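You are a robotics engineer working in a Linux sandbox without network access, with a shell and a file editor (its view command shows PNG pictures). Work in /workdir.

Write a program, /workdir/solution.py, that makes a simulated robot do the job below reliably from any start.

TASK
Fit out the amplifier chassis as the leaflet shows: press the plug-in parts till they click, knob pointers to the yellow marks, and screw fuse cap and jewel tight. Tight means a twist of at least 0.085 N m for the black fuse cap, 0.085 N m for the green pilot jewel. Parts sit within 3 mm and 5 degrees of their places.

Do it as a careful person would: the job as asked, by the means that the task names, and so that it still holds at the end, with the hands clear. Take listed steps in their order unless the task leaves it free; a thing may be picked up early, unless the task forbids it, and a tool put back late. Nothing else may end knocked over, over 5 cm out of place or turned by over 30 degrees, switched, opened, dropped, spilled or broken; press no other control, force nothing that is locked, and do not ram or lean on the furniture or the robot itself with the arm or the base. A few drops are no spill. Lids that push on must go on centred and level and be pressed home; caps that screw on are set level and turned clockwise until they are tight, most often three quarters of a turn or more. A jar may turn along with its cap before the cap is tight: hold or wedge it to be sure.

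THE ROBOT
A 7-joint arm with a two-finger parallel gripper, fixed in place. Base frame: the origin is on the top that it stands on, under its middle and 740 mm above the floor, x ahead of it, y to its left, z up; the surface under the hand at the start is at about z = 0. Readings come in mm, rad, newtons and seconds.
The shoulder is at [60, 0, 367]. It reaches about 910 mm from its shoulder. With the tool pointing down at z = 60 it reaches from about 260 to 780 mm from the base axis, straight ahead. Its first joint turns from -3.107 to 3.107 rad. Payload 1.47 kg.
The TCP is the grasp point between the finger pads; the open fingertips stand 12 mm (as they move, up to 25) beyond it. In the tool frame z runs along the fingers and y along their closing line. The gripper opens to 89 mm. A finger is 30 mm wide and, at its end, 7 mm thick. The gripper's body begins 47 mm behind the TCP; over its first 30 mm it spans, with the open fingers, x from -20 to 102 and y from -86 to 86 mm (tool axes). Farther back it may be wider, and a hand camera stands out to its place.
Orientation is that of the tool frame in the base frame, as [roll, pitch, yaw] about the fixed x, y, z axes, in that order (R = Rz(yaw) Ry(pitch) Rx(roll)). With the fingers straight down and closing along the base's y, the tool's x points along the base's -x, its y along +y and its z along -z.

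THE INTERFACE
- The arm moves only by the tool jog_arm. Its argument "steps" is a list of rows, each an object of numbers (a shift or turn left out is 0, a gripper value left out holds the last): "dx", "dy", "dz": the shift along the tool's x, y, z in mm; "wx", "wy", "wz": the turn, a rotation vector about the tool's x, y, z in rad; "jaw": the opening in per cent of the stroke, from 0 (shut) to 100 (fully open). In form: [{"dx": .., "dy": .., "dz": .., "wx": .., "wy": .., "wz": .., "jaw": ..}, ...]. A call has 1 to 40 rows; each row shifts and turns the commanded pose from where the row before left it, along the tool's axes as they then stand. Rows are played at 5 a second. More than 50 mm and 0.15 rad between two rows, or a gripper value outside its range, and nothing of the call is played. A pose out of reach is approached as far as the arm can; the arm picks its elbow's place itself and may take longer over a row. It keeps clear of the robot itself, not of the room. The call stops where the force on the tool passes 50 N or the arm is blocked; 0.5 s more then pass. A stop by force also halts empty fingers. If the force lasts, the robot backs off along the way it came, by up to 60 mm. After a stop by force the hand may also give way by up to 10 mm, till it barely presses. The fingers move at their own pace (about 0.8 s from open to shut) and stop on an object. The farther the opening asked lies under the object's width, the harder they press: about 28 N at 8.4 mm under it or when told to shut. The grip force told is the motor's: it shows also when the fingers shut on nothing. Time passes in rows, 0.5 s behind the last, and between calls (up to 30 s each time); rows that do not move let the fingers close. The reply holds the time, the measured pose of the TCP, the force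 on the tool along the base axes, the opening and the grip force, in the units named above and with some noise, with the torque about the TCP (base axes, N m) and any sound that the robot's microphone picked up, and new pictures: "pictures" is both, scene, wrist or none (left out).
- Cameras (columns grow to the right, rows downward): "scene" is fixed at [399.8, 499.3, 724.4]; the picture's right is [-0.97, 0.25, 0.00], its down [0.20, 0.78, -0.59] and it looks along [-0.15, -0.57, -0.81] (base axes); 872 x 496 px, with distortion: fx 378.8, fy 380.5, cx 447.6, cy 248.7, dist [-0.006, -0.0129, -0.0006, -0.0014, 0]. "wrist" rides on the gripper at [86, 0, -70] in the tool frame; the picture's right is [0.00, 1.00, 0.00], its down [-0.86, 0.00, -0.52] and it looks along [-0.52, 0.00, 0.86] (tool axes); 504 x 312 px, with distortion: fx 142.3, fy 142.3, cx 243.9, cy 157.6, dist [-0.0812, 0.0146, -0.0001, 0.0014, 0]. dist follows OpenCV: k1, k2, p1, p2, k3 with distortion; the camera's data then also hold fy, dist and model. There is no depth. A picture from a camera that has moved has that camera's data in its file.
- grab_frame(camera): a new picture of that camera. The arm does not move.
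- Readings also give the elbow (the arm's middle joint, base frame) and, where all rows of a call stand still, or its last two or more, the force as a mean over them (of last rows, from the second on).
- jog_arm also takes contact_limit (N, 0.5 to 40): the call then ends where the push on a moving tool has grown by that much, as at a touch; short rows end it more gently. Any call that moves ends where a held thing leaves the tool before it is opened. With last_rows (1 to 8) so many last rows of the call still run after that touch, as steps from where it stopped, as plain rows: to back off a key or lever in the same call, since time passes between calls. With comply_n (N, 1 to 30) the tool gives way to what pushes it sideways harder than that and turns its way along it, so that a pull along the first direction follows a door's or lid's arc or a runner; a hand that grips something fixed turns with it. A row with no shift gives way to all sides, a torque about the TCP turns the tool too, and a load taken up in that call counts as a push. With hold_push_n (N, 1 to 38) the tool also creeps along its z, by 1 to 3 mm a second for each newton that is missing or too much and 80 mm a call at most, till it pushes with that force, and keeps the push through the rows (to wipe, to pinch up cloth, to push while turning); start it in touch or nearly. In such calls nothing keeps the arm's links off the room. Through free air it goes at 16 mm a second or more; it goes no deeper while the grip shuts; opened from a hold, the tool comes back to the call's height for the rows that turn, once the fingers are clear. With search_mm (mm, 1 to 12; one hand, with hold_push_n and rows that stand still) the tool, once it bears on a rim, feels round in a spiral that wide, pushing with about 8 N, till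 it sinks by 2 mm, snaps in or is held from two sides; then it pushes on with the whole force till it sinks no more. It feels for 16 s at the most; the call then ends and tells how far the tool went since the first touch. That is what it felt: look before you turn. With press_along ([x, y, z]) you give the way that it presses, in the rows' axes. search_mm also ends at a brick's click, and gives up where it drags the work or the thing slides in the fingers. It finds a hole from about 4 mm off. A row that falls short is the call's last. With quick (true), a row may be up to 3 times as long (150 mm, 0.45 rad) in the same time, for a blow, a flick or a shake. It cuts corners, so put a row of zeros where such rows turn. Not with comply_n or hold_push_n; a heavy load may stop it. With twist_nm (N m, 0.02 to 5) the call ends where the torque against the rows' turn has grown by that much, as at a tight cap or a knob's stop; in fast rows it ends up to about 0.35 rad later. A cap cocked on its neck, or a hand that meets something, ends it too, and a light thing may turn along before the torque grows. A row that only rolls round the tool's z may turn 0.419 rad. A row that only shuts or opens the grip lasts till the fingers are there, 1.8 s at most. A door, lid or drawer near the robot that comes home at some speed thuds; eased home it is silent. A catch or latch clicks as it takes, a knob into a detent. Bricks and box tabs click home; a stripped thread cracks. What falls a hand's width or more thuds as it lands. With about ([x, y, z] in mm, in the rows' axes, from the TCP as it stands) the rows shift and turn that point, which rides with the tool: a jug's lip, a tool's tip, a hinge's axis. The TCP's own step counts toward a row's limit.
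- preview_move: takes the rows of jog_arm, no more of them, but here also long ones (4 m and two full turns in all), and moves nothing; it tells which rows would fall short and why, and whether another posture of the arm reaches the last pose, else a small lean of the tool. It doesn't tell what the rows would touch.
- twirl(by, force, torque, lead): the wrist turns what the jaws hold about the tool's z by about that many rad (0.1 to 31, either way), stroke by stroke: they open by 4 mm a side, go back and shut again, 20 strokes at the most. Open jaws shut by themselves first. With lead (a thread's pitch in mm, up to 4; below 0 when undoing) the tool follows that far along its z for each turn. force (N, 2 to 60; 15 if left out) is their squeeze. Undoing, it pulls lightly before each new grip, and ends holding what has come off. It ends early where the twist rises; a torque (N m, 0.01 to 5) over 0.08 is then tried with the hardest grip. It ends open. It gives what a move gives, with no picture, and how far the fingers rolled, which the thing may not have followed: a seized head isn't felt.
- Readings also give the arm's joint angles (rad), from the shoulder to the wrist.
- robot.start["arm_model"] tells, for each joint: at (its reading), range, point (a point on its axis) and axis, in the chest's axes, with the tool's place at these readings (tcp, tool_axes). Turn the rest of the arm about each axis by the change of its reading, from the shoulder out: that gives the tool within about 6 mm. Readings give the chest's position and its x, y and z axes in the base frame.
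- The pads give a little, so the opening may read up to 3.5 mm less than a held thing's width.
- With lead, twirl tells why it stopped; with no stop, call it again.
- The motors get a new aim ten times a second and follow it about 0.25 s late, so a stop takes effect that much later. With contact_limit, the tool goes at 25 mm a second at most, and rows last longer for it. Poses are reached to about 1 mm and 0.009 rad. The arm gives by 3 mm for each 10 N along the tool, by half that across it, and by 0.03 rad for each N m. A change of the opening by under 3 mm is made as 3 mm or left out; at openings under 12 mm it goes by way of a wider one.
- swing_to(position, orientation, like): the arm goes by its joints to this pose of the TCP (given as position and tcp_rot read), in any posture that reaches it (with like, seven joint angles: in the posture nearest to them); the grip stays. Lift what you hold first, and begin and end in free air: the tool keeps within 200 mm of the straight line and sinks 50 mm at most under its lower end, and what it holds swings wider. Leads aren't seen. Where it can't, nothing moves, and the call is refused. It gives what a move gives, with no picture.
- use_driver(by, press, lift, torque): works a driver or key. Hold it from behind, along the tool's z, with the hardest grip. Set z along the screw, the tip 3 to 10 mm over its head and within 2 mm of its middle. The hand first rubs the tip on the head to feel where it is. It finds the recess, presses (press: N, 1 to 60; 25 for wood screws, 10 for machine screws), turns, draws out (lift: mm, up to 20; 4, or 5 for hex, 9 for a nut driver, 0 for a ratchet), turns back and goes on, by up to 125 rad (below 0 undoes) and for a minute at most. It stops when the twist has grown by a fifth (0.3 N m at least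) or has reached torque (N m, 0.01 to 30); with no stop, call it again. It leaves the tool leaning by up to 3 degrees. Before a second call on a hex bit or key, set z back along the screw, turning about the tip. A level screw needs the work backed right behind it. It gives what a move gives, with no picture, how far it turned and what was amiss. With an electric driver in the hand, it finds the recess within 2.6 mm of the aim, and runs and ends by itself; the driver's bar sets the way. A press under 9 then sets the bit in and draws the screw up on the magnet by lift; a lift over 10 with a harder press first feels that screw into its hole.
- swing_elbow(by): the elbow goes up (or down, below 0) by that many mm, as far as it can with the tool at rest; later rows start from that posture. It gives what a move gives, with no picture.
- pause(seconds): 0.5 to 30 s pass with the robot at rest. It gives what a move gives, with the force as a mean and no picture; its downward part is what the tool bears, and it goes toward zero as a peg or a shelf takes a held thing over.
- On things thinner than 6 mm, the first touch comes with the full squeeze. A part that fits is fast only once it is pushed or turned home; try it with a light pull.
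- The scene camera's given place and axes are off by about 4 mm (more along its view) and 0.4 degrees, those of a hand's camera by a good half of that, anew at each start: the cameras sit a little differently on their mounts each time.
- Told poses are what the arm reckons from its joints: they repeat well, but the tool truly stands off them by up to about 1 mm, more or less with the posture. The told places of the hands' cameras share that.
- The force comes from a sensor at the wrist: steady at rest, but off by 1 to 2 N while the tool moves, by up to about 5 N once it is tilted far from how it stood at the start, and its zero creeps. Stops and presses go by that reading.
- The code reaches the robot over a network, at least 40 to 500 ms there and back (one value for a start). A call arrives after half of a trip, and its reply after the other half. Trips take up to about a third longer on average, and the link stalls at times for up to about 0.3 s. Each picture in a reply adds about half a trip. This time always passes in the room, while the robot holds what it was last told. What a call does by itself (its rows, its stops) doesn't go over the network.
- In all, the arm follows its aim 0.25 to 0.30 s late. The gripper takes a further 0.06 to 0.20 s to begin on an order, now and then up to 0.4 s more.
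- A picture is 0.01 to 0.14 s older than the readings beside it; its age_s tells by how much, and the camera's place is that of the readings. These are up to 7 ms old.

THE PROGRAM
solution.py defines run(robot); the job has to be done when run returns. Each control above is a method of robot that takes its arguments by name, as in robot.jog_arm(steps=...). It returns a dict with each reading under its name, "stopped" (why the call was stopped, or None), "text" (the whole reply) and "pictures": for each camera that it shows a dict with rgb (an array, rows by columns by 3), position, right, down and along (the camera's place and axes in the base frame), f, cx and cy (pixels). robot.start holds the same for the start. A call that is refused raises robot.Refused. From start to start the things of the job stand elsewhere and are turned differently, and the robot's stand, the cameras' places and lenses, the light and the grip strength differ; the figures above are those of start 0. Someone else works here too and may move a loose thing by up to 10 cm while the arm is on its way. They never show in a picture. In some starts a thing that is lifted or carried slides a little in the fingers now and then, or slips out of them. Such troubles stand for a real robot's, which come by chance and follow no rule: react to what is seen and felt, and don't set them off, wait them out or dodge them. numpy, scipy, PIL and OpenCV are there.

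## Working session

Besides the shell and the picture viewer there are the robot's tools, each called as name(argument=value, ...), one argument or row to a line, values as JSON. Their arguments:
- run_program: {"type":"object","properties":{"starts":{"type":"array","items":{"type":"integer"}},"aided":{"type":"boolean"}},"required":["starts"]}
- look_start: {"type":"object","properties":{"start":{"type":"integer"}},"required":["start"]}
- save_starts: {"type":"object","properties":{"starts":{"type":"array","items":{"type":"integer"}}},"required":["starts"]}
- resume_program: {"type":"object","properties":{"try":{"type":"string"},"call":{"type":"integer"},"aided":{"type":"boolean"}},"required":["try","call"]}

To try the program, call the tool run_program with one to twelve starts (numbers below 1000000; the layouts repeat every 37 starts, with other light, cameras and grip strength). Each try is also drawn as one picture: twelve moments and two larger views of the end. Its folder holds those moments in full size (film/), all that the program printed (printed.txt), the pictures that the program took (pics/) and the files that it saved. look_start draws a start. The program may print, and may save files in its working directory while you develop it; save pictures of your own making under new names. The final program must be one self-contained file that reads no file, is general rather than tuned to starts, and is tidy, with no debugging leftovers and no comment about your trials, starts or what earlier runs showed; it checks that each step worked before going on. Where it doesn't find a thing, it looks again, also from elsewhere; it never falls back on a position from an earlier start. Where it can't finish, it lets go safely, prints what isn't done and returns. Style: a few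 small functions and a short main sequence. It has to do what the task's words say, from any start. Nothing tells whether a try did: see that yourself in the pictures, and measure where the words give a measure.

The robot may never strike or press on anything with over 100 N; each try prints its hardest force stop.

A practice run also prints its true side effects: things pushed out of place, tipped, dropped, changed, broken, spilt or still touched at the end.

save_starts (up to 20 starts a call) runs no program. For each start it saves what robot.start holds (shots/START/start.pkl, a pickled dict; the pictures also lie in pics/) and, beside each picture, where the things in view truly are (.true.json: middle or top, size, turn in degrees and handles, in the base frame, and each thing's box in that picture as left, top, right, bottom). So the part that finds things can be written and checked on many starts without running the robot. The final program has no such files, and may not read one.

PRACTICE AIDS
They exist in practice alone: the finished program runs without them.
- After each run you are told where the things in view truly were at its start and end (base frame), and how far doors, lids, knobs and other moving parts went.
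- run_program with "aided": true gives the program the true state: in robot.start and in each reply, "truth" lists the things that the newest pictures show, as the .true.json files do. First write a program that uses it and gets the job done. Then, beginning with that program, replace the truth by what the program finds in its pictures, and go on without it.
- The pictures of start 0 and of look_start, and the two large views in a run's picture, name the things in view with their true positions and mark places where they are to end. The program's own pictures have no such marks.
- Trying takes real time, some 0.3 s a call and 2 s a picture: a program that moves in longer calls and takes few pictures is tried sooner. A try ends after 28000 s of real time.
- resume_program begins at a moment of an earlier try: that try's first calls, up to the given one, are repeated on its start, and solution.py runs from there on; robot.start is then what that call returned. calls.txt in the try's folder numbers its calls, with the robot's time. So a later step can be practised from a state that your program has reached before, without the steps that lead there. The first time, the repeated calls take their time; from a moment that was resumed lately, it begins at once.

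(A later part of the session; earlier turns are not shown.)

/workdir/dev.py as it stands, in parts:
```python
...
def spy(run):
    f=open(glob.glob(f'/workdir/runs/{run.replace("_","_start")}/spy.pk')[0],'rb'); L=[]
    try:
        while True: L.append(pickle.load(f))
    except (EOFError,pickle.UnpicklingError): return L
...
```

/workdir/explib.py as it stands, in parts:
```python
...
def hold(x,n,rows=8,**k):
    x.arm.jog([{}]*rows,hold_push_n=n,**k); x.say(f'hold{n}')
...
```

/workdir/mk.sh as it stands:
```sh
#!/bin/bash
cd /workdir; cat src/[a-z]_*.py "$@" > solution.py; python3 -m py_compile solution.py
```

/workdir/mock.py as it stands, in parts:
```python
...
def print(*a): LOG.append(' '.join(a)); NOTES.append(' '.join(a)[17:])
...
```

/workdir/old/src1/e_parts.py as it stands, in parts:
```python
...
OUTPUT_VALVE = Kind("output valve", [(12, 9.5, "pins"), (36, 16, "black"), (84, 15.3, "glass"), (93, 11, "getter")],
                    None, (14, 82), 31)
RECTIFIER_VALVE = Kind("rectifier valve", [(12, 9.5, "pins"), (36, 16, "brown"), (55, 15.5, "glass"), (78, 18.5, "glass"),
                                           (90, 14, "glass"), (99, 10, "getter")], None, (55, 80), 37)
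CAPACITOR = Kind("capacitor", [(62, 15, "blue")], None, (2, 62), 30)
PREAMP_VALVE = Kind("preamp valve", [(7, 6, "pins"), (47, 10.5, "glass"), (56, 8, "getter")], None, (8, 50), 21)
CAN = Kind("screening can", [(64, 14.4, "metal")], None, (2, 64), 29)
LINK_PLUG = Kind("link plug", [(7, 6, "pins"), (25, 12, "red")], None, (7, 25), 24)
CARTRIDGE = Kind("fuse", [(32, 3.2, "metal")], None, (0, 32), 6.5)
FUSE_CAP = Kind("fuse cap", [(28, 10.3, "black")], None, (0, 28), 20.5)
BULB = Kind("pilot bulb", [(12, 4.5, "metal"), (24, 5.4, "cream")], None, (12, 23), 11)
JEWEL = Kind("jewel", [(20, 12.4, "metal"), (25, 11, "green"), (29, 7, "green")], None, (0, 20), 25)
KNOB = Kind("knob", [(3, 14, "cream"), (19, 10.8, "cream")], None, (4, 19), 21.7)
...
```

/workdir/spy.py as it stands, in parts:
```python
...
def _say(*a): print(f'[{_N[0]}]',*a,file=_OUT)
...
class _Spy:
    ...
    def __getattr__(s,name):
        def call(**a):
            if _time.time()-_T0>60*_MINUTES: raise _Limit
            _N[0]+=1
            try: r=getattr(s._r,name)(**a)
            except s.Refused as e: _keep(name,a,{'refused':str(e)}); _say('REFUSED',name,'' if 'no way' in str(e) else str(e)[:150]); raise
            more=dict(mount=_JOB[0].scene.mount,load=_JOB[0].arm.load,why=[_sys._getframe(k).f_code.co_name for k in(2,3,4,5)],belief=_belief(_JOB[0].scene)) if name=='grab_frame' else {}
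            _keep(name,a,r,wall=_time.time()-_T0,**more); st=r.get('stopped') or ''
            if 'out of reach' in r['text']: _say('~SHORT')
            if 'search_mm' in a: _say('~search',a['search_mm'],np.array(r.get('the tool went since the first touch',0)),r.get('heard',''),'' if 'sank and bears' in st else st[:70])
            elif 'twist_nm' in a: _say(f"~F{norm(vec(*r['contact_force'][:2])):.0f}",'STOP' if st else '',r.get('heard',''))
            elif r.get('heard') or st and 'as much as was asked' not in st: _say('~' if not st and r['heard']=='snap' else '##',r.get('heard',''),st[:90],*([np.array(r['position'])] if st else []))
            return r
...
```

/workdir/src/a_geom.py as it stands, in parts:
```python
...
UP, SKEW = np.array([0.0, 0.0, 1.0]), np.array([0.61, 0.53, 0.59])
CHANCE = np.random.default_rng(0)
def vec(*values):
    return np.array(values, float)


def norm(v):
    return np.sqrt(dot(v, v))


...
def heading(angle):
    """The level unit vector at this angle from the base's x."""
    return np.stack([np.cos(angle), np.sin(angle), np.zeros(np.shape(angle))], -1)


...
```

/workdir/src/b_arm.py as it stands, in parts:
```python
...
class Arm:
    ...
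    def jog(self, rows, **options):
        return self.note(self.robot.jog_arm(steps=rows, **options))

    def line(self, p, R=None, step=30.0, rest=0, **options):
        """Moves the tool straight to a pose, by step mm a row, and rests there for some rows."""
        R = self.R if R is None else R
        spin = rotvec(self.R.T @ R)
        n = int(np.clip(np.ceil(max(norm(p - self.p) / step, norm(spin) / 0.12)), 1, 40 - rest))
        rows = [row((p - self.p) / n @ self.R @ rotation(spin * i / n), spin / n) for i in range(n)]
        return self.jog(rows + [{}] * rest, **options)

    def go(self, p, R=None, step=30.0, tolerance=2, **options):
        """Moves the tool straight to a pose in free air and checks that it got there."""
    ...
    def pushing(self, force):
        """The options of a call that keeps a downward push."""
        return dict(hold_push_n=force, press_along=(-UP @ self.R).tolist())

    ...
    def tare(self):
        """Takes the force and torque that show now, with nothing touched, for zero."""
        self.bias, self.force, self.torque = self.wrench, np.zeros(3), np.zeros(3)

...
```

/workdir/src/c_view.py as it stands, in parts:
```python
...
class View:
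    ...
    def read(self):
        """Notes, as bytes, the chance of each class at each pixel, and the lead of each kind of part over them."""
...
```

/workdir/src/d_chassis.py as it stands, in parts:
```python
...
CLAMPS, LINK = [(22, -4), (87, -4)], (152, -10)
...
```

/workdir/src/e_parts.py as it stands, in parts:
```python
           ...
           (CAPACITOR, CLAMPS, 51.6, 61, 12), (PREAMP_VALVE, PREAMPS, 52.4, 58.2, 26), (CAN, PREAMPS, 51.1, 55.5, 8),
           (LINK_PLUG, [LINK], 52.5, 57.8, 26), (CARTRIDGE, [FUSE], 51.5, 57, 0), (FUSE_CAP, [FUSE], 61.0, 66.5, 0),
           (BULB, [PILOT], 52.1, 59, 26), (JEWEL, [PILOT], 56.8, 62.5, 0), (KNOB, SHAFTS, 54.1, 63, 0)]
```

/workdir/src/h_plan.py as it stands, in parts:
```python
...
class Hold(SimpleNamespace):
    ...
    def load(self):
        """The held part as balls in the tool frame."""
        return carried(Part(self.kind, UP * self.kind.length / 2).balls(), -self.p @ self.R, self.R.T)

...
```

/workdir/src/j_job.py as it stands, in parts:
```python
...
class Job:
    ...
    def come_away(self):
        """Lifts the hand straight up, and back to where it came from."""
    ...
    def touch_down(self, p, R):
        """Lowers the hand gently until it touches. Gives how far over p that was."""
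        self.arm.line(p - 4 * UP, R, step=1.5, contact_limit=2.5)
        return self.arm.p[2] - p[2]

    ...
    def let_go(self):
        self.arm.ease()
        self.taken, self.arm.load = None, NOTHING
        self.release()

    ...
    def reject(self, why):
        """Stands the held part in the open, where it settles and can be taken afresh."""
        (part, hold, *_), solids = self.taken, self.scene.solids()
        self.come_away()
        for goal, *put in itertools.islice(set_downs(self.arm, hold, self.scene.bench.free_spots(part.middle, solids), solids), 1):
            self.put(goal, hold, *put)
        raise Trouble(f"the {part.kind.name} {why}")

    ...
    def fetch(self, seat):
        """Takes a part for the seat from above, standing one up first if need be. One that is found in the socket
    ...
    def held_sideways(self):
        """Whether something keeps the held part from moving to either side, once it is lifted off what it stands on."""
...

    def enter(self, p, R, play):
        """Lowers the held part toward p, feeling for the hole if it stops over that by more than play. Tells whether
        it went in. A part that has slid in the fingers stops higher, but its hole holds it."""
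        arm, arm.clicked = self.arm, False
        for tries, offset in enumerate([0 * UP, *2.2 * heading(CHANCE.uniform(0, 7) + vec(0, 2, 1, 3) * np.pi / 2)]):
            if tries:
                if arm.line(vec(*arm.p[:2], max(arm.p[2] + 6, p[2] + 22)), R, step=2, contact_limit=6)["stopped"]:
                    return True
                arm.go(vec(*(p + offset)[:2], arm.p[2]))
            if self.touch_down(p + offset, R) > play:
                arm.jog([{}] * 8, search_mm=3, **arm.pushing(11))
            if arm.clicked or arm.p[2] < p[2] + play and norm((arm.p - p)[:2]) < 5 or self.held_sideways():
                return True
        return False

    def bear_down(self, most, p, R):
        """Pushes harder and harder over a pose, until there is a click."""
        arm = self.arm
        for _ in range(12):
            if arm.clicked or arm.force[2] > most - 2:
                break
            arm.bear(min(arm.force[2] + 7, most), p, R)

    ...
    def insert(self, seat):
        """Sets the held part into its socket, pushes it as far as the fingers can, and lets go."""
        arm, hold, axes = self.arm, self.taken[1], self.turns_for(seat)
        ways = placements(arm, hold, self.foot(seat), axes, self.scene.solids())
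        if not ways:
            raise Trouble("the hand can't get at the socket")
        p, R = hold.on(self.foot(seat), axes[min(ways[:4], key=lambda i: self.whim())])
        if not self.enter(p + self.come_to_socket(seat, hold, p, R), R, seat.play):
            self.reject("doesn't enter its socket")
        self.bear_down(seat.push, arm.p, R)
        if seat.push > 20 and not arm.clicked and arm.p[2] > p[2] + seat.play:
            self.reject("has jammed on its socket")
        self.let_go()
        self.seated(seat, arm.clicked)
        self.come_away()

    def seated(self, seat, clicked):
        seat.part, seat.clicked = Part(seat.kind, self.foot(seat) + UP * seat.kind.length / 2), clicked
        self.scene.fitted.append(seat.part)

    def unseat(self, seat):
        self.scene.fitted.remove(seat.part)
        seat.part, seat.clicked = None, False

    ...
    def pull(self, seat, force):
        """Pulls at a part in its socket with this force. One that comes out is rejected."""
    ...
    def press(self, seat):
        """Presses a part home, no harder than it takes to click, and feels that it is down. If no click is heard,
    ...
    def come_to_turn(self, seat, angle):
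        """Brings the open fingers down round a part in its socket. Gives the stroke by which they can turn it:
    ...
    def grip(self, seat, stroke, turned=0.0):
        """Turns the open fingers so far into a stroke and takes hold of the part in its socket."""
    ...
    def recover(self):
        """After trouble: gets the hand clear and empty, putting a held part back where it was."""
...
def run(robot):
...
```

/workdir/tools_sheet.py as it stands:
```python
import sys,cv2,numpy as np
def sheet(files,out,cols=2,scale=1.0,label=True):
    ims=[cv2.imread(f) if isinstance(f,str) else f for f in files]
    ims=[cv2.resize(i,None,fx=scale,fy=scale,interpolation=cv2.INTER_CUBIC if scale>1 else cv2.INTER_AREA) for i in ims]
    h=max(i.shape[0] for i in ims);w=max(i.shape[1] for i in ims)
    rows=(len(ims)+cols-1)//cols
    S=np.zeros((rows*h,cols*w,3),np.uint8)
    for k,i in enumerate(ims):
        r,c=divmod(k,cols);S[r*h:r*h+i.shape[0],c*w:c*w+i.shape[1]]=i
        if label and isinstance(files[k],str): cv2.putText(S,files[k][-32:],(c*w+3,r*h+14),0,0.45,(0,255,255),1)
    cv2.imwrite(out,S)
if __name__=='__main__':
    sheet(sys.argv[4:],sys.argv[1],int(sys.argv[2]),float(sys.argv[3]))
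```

View /workdir/runs/039_start202/film.png

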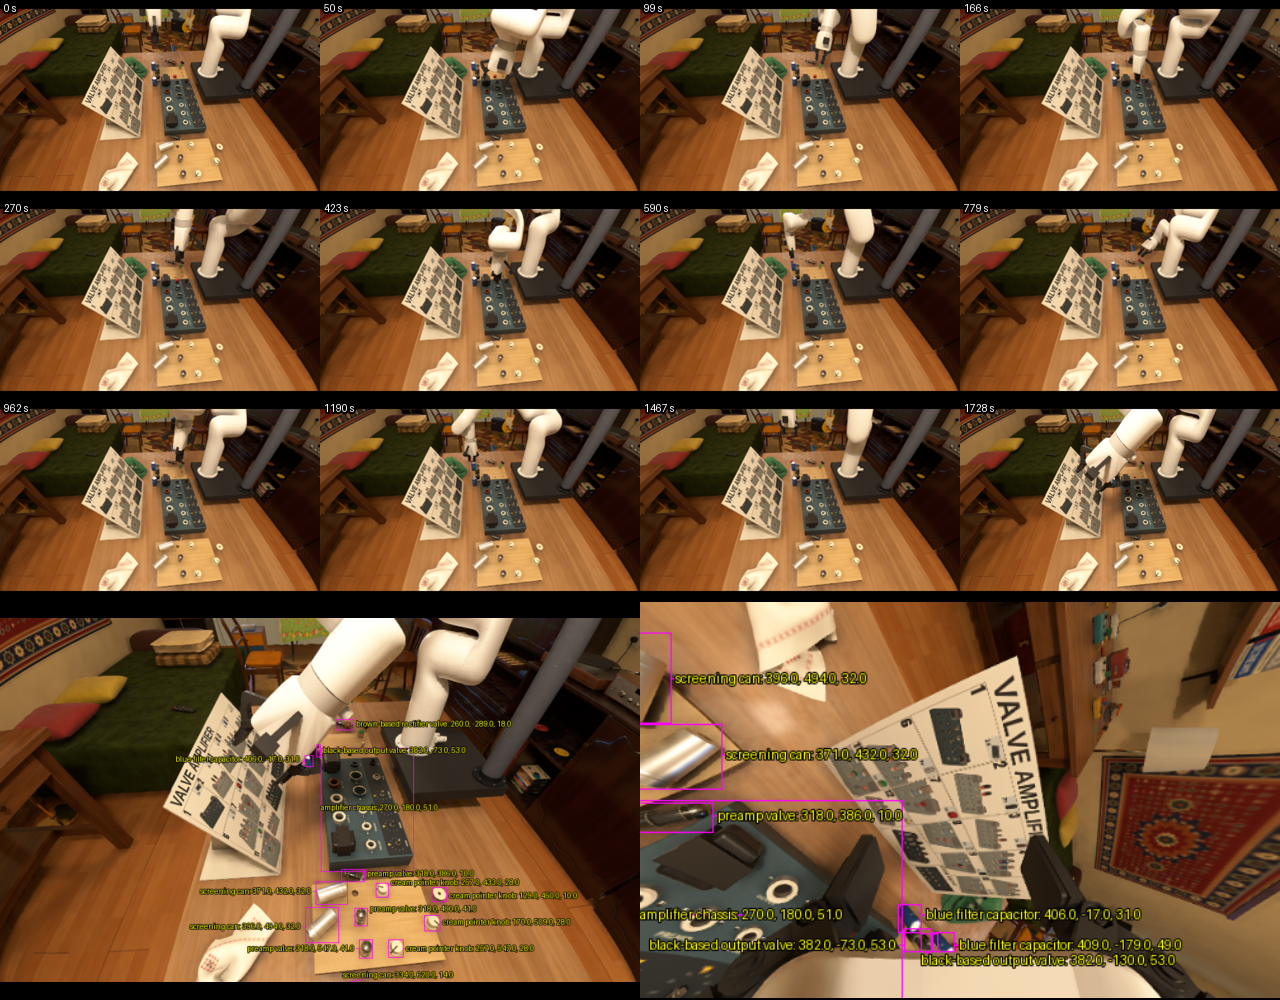

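```bash
cd /workdir && export OMP_NUM_THREADS=1 OPENBLAS_NUM_THREADS=1 && cat calls.py | head -20; cat > t76.py <<'EOF'
import sys,pickle,cv2,numpy as np,glob
from tools_sheet import sheet as tile
run,*ns=sys.argv[1:]; a,b=run.split('_'); f=open(f'runs/{a}_start{b}/spy.pk','rb'); ims=[]
while 1:
    try: n,name,a,r=pickle.load(f)
    except EOFError: break
    if str(n) in ns and r.get('pictures'):
        im=cv2.imdecode(r['pictures']['wrist']['rgb'],1)[...,::-1].copy(); cv2.putText(im,str(n),(3,15),0,.5,(0,255,255)); ims.append(im)
        print(n,[(t['name'],t.get('centre')) for t in r.get('truth',[]) if 'link' in t['name'] or np.hypot(*(np.array(t['centre'][:2])-r['position'][:2]))<90])
ims+=[0*ims[0]]*(len(ims)%2)
cv2.imwrite('v/a.png',np.vstack([np.hstack(ims[i:i+2]) for i in range(0,len(ims),2)]))
EOF
python3 t76.py 039_202 702 707 739 747
```

```text
from dev import *
L=spy(sys.argv[1]); a,b=int(sys.argv[2]),int(sys.argv[3])
for i,n,g,r in L:
    if a<=i<=b and n not in('touch','belief'):
        if 'position' not in r: print(i,n,r.get('refused','')[:30],np.round(g.get('position',0)),np.round(g.get('like',0),2)); continue
        p,R=pose(r); print(i,n[:5],len(g.get('steps',[])) or '',*[f'{k[:5]}={v}' for k,v in g.items() if k in('contact_limit','hold_push_n','search_mm','twist_nm')],p,f'tilt{np.degrees(np.arccos(-R[2,2])):.0f} yaw{np.degrees(np.arctan2(R[1,0],R[0,0])):.0f}','F',r['contact_force'],'op',r['opening'],(r.get('stopped') or '')[:60].replace('the force on the tool changed by as much as was asked','touch'),r.get('heard',''),*([np.round(r['joint angles'],2),np.round(g['like'],2) if np.abs(np.array(g['like'])-r['joint angles']).max()>.1 else ''] if n=='swing_to' else []))Traceback (most recent call last):
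  File "/workdir/t76.py", line 9, in <module>
    print(n,[(t['name'],t.get('centre')) for t in r.get('truth',[]) if 'link' in t['name'] or np.hypot(*(np.array(t['centre'][:2])-r['position'][:2]))<90])
                                                                                                                                   ~^^^^^^^^^^^^
KeyError: 'position'
```

View /workdir/v/a.png

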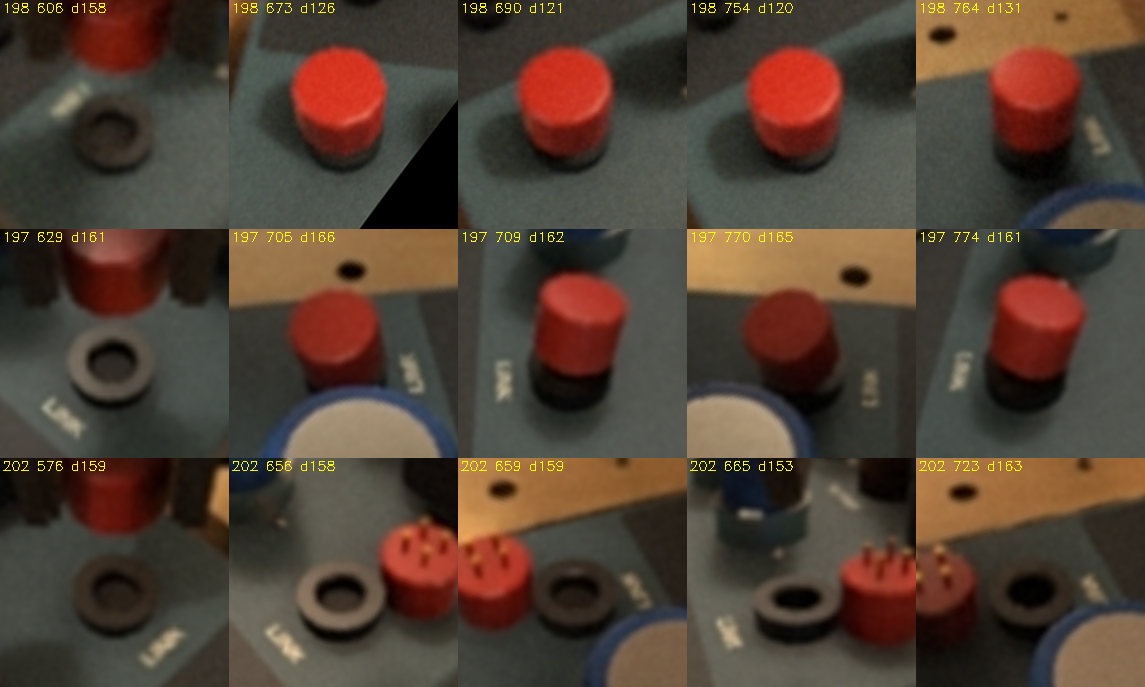

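```bash
cd /workdir && sed -i "s/ if 'link' in t\['name'\] or np.hypot.*<90\])/ if t['centre'][1]<-200])/" t76.py && python3 t76.py 039_202 702 707 739 747
```

```text
702 [('brown-based rectifier valve', [260.0, -289.0, 18.0])]
707 [('brown-based rectifier valve', [260.0, -289.0, 18.0])]
739 [('brown-based rectifier valve', [260.0, -289.0, 18.0])]
747 [('brown-based rectifier valve', [260.0, -289.0, 18.0])]
```

View /workdir/v/a.png

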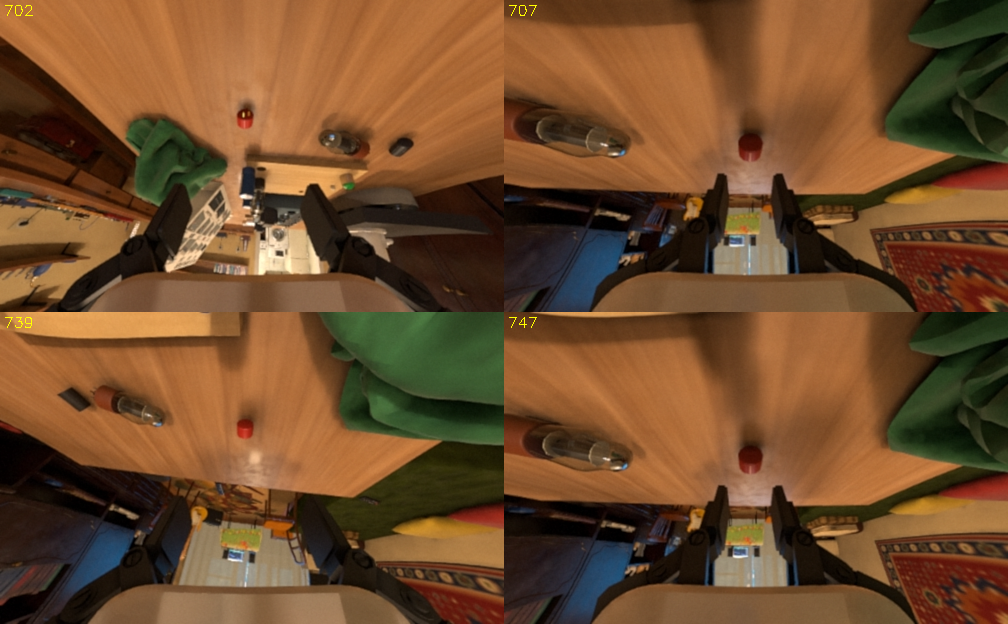

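```bash
cd /workdir && python3 - <<'EOF'
import re
s=open('src/j_job.py').read()
old=s[s.index('    def enter(self, p, R, play):'):s.index('    def bear_down(')]
new='''    def enter(self, p, R, play, pinned=False):
        """Lowers the held part toward p, feeling for the hole if it stops over that by more than play. Tells whether
        it went in. Pins are first left to slip into their socket's mouth by themselves.
        A part that has slid in the fingers stops higher, but its hole holds it."""
        arm, arm.clicked = self.arm, False
        for tries, offset in enumerate([0 * UP, *2.2 * heading(CHANCE.uniform(0, 7) + vec(0, 2, 1, 3) * np.pi / 2)]):
            if tries:
                if arm.line(vec(*arm.p[:2], max(arm.p[2] + 6, p[2] + 22)), R, step=2, contact_limit=6)["stopped"]:
                    return True
                arm.go(vec(*(p + offset)[:2], arm.p[2]))
            touch = self.touch_down(p + offset, R)
            if pinned:
                arm.jog([{}] * 10, comply_n=1.5, **arm.pushing(13))
            if not arm.clicked and arm.p[2] > p[2] + max(play, touch - 2.5):
                arm.jog([{}] * 8, search_mm=3, **arm.pushing(11))
            if arm.clicked or arm.p[2] < p[2] + play and norm((arm.p - p)[:2]) < 5 or self.held_sideways():
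                return True
        return False

'''
s=s.replace(old,new)
s=s.replace("R, seat.play):\n            self.reject","R, seat.play, seat.push > 20):\n            self.reject")
open('src/j_job.py','w').write(s)
s=open('src/e_parts.py').read()
s=s.replace("(LINK_PLUG, [LINK], 52.5, 57.8, 26)","(LINK_PLUG, [LINK], 53, 58.3, 26)")
open('src/e_parts.py','w').write(s)
s=open('spy.py').read()
s=s.replace("            elif 'twist_nm' in a:","            elif 'comply_n' in a: _say('~comply',np.array(r['position'])-_JOB[0].arm.p,r.get('heard',''),st[:70])\n            elif 'twist_nm' in a:")
open('spy.py','w').write(s)
EOF
cat > cfg_pin.py <<'EOF'
_MINUTES=32
ATTEMPTS=7
def _setup(job):
    by=lambda k:[s for s in job.seats if s.kind is k][_S%len([s for s in job.seats if s.kind is k])]
    plan=[[(OUTPUT_VALVE,4),(PREAMP_VALVE,8),(CARTRIDGE,0),(KNOB,0)],[(RECTIFIER_VALVE,4),(LINK_PLUG,8),(BULB,8),(CAPACITOR,0)],
          [(PREAMP_VALVE,8),(CAN,0),(BULB,8),(FUSE_CAP,0)],[(LINK_PLUG,8),(OUTPUT_VALVE,4),(JEWEL,0),(KNOB,0)]][_S%4]
    fit=job.fit; arm=job.arm; rng=np.random.default_rng(_S)
    def cycle(seat,off):
        job.failures=0; job.recover()
        stroke=job.come_to_turn(seat,0.1); hold=job.way_out[0]
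        job.grip(seat,stroke); p,R=arm.p,arm.R
        if arm.line(arm.p+UP*28,step=1.3,contact_limit=40)['stopped']: _say('!! stuck'); job.let_go(); job.come_away(); return
        part=seat.part; job.unseat(seat); job.taken,arm.load=(part,*job.way_out),hold.load()
        p=p-0.5*UP+off*heading(rng.uniform(0,7)); arm.go(p+24*UP,R); arm.tare(); arm.clicked=False
        _say('CYCLE',seat.kind.name,f'{off:.1f}')
        ent=job.enter(p,R,seat.play,True)
        if ent: job.bear_down(seat.push,arm.p,R)
        _say('~RESULT',int(arm.clicked),int(ent),f'{arm.p[2]-p[2]:.1f}')
        if not ent: job.reject('failed')
        job.let_go(); job.seated(seat,arm.clicked); job.come_away()
        if not seat.clicked: job.press(seat)
    def many(s):
        if s is not job.seats[0]: return True
        for kind,n in plan:
            seat=by(kind)
            if kind in (FUSE_CAP,JEWEL):
                try: job.failures=0; job.recover(); job.fetch(seat); job.insert(seat)
                except Trouble: pass
            elif not fit(seat): continue
            for i in range(n+1):
                try: cycle(seat,[0.8,1.5,2.2,3.0][i%4]) if i<n else job.pull(seat,40)
                except Trouble as t:
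                    if not fit(seat): break
        return True
    job.fit=many
EOF
cp cfg_pin.py cfg.py && ./mk.sh spy.py
```

```text
(no output)
```

run_program(
  starts=[208,209,210,211],
  aided=true,
)

```text
start 208: the program ran to its end; ended at 1307 s after 684 calls; force stops 0; side effects: none; picture: runs/040_start208/film.png
truly, at the start (base frame, mm): amplifier chassis middle [270.0, 180.0, 51.0], turned -90.0 degrees; blue filter capacitor middle [333.0, -77.0, 49.0], turned -93.0 degrees; blue filter capacitor middle [347.0, -176.0, 49.0], turned -85.0 degrees; white cartridge fuse middle [197.0, -73.0, 21.0], turned -90.0 degrees; black-based output valve middle [408.0, -23.0, 16.0], turned -173.0 degrees; black-based output valve middle [382.0, -130.0, 53.0], turned -90.0 degrees; brown-based rectifier valve middle [260.0, -306.0, 18.0], turned -67.0 degrees; preamp valve middle [402.0, 598.0, 11.0], turned 135.0 degrees; screening can middle [451.0, 525.0, 14.0], turned 164.0 degrees; preamp valve middle [335.0, 386.0, 11.0], turned 72.0 degrees; screening can middle [382.0, 490.0, 50.0], turned -90.0 degrees; preamp valve middle [318.0, 433.0, 41.0], turned -90.0 degrees; screening can middle [382.0, 433.0, 50.0], turned -90.0 degrees; cream pointer knob middle [257.0, 547.0, 28.0], turned -55.0 degrees; cream pointer knob middle [257.0, 433.0, 28.0], turned -110.0 degrees; cream pointer knob middle [172.0, 526.0, 28.0], turned 171.0 degrees
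truly, at the end (base frame, mm): amplifier chassis middle [270.0, 180.0, 51.0], turned -90.0 degrees; blue filter capacitor middle [333.0, -77.0, 49.0], turned -93.0 degrees; black-based output valve middle [333.0, 248.0, 100.0], turned -53.0 degrees; brown-based rectifier valve middle [260.0, -306.0, 18.0], turned -67.0 degrees; preamp valve middle [402.0, 598.0, 11.0], turned 135.0 degrees; screening can middle [451.0, 525.0, 14.0], turned 164.0 degrees; preamp valve middle [335.0, 386.0, 11.0], turned 72.0 degrees; screening can middle [382.0, 490.0, 50.0], turned -90.0 degrees; preamp valve middle [266.0, 280.0, 83.0], turned -97.0 degrees; screening can middle [382.0, 433.0, 50.0], turned -90.0 degrees; cream pointer knob middle [199.0, 335.0, 65.0], turned -89.0 degrees; cream pointer knob middle [257.0, 433.0, 28.0], turned -110.0 degrees; cream pointer knob middle [81.0, 381.0, 10.0], turned -56.0 degrees; cream pointer knob middle [141.0, 466.0, 12.0], turned 78.0 degrees; green pilot jewel middle [197.0, -187.0, 33.0], turned -90.0 degrees; small valve block middle [290.0, 490.0, 9.0], turned -90.0 degrees
Trouble with the knob: the fingers didn't get the knob.
The chassis is fitted out.

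start 209: the program ran to its end; ended at 2159 s after 962 calls; force stops 1, the hardest at 50 N; side effects: capacitor is still touched; picture: runs/040_start209/film.png
truly, at the start (base frame, mm): amplifier chassis middle [263.0, 127.0, 51.0], turned -94.0 degrees; blue filter capacitor middle [252.0, -176.0, 49.0], turned -39.0 degrees; blue filter capacitor middle [194.0, -310.0, 31.0], turned 42.0 degrees; white cartridge fuse middle [147.0, -123.0, 21.0], turned -90.0 degrees; black-based output valve middle [332.0, -123.0, 53.0], turned -90.0 degrees; black-based output valve middle [332.0, -180.0, 53.0], turned -90.0 degrees; brown-based rectifier valve middle [332.0, -237.0, 56.0], turned -90.0 degrees; preamp valve middle [398.0, 511.0, 11.0], turned 140.0 degrees; screening can middle [371.0, 570.0, 14.0], turned 130.0 degrees; preamp valve middle [268.0, 440.0, 41.0], turned -90.0 degrees; screening can middle [332.0, 440.0, 50.0], turned -90.0 degrees; preamp valve middle [268.0, 383.0, 41.0], turned -90.0 degrees; screening can middle [332.0, 383.0, 50.0], turned -90.0 degrees; cream pointer knob middle [207.0, 497.0, 28.0], turned -55.0 degrees; cream pointer knob middle [207.0, 383.0, 28.0], turned -110.0 degrees; cream pointer knob middle [138.0, 462.0, 28.0], turned -61.0 degrees
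truly, at the end (base frame, mm): amplifier chassis middle [263.0, 127.0, 51.0], turned -94.0 degrees; blue filter capacitor middle [399.0, -384.0, 227.0], turned 1.0 degrees; white cartridge fuse middle [147.0, -124.0, 21.0], turned -90.0 degrees; black-based output valve middle [332.0, -124.0, 53.0], turned -90.0 degrees; black-based output valve middle [332.0, -180.0, 53.0], turned -90.0 degrees; brown-based rectifier valve middle [323.0, 59.0, 103.0], turned -174.0 degrees; preamp valve middle [398.0, 511.0, 11.0], turned 140.0 degrees; screening can middle [371.0, 570.0, 14.0], turned 130.0 degrees; preamp valve middle [268.0, 440.0, 41.0], turned -90.0 degrees; screening can middle [332.0, 440.0, 50.0], turned -90.0 degrees; preamp valve middle [268.0, 383.0, 41.0], turned -90.0 degrees; screening can middle [332.0, 383.0, 50.0], turned -90.0 degrees; cream pointer knob middle [207.0, 497.0, 28.0], turned -55.0 degrees; cream pointer knob middle [207.0, 383.0, 28.0], turned -110.0 degrees; cream pointer knob middle [138.0, 462.0, 28.0], turned -61.0 degrees; cream pointer knob middle [80.0, 417.0, 10.0], turned -99.0 degrees
LIMIT

start 210: the program ran to its end; ended at 1885 s after 974 calls; force stops 0; side effects: none; picture: runs/040_start210/film.png
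truly, at the start (base frame, mm): amplifier chassis middle [309.0, 166.0, 51.0], turned -89.0 degrees; blue filter capacitor middle [306.0, -137.0, 49.0], turned -155.0 degrees; blue filter capacitor middle [226.0, -270.0, 31.0], turned -112.0 degrees; white cartridge fuse middle [197.0, -73.0, 21.0], turned -90.0 degrees; black-based output valve middle [382.0, -73.0, 53.0], turned -90.0 degrees; black-based output valve middle [382.0, -130.0, 53.0], turned -90.0 degrees; brown-based rectifier valve middle [280.0, -249.0, 18.0], turned -128.0 degrees; preamp valve middle [432.0, 496.0, 10.0], turned -16.0 degrees; screening can middle [375.0, 547.0, 32.0], turned -50.0 degrees; preamp valve middle [318.0, 490.0, 41.0], turned -90.0 degrees; screening can middle [382.0, 490.0, 50.0], turned -90.0 degrees; preamp valve middle [318.0, 433.0, 41.0], turned -90.0 degrees; screening can middle [382.0, 433.0, 50.0], turned -90.0 degrees; cream pointer knob middle [257.0, 547.0, 28.0], turned -55.0 degrees; cream pointer knob middle [267.0, 422.0, 28.0], turned -74.0 degrees; cream pointer knob middle [197.0, 535.0, 28.0], turned -140.0 degrees
truly, at the end (base frame, mm): amplifier chassis middle [302.0, 170.0, 51.0], turned -91.0 degrees; blue filter capacitor middle [306.0, -137.0, 49.0], turned -155.0 degrees; blue filter capacitor middle [226.0, -270.0, 31.0], turned -112.0 degrees; black-based output valve middle [382.0, -73.0, 53.0], turned -90.0 degrees; black-based output valve middle [382.0, -130.0, 53.0], turned -90.0 degrees; brown-based rectifier valve middle [280.0, -249.0, 18.0], turned -128.0 degrees; preamp valve middle [432.0, 496.0, 10.0], turned -16.0 degrees; screening can middle [375.0, 547.0, 32.0], turned -50.0 degrees; screening can middle [302.0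, 325.0, 84.0], turned -74.0 degrees; preamp valve middle [429.0, -310.0, 30.0], turned 137.0 degrees; cream pointer knob middle [257.0, 547.0, 28.0], turned -55.0 degrees; cream pointer knob middle [267.0, 422.0, 28.0], turned -74.0 degrees; cream pointer knob middle [197.0, 535.0, 28.0], turned -140.0 degrees; red link plug middle [257.0, -73.0, 24.0], turned -90.0 degrees; black fuse cap middle [227.0, 19.0, 75.0], turned -149.0 degrees; pilot bulb middle [230.0, 86.0, 65.0], turned -129.0 degrees
The chassis is fitted out.

start 211: the program ran to its end; ended at 234 s after 107 calls; force stops 0; side effects: link plug is still touched; picture: runs/040_start211/film.png
truly, at the start (base frame, mm): amplifier chassis middle [270.0, 180.0, 51.0], turned -90.0 degrees; blue filter capacitor middle [323.0, -29.0, 45.0], turned -2.0 degrees; blue filter capacitor middle [400.0, -255.0, 31.0], turned 167.0 degrees; white cartridge fuse middle [197.0, -73.0, 21.0], turned -90.0 degrees; black-based output valve middle [382.0, -73.0, 53.0], turned -90.0 degrees; black-based output valve middle [382.0, -130.0, 53.0], turned -90.0 degrees; brown-based rectifier valve middle [264.0, -255.0, 18.0], turned 92.0 degrees; preamp valve middle [431.0, 554.0, 11.0], turned -88.0 degrees; screening can middle [471.0, 443.0, 14.0], turned 111.0 degrees; preamp valve middle [318.0, 490.0, 41.0], turned -90.0 degrees; screening can middle [382.0, 490.0, 50.0], turned -90.0 degrees; preamp valve middle [318.0, 433.0, 41.0], turned -90.0 degrees; screening can middle [382.0, 433.0, 50.0], turned -90.0 degrees; cream pointer knob middle [257.0, 547.0, 28.0], turned -55.0 degrees; cream pointer knob middle [167.0, 387.0, 12.0], turned 147.0 degrees; cream pointer knob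 middle [129.0, 613.0, 10.0], turned 178.0 degrees
truly, at the end (base frame, mm): amplifier chassis middle [270.0, 180.0, 51.0], turned -90.0 degrees; blue filter capacitor middle [323.0, -29.0, 45.0], turned -2.0 degrees; blue filter capacitor middle [400.0, -255.0, 31.0], turned 167.0 degrees; white cartridge fuse middle [197.0, -73.0, 21.0], turned -90.0 degrees; brown-based rectifier valve middle [264.0, -255.0, 18.0], turned 92.0 degrees; preamp valve middle [431.0, 554.0, 11.0], turned -88.0 degrees; screening can middle [471.0, 443.0, 14.0], turned 111.0 degrees; preamp valve middle [318.0, 490.0, 41.0], turned -90.0 degrees; screening can middle [382.0, 490.0, 50.0], turned -90.0 degrees; preamp valve middle [318.0, 433.0, 41.0], turned -90.0 degrees; screening can middle [382.0, 433.0, 50.0], turned -90.0 degrees; cream pointer knob middle [257.0, 547.0, 28.0], turned -55.0 degrees; cream pointer knob middle [167.0, 387.0, 12.0], turned 147.0 degrees; cream pointer knob middle [129.0, 613.0, 10.0], turned 178.0 degrees; cream pointer knob middle [129.0, 493.0, 10.0], turned -26.0 degrees; red link plug middle [261.0, 28.0, 71.0], turned -11.0 degrees
CRASH
```

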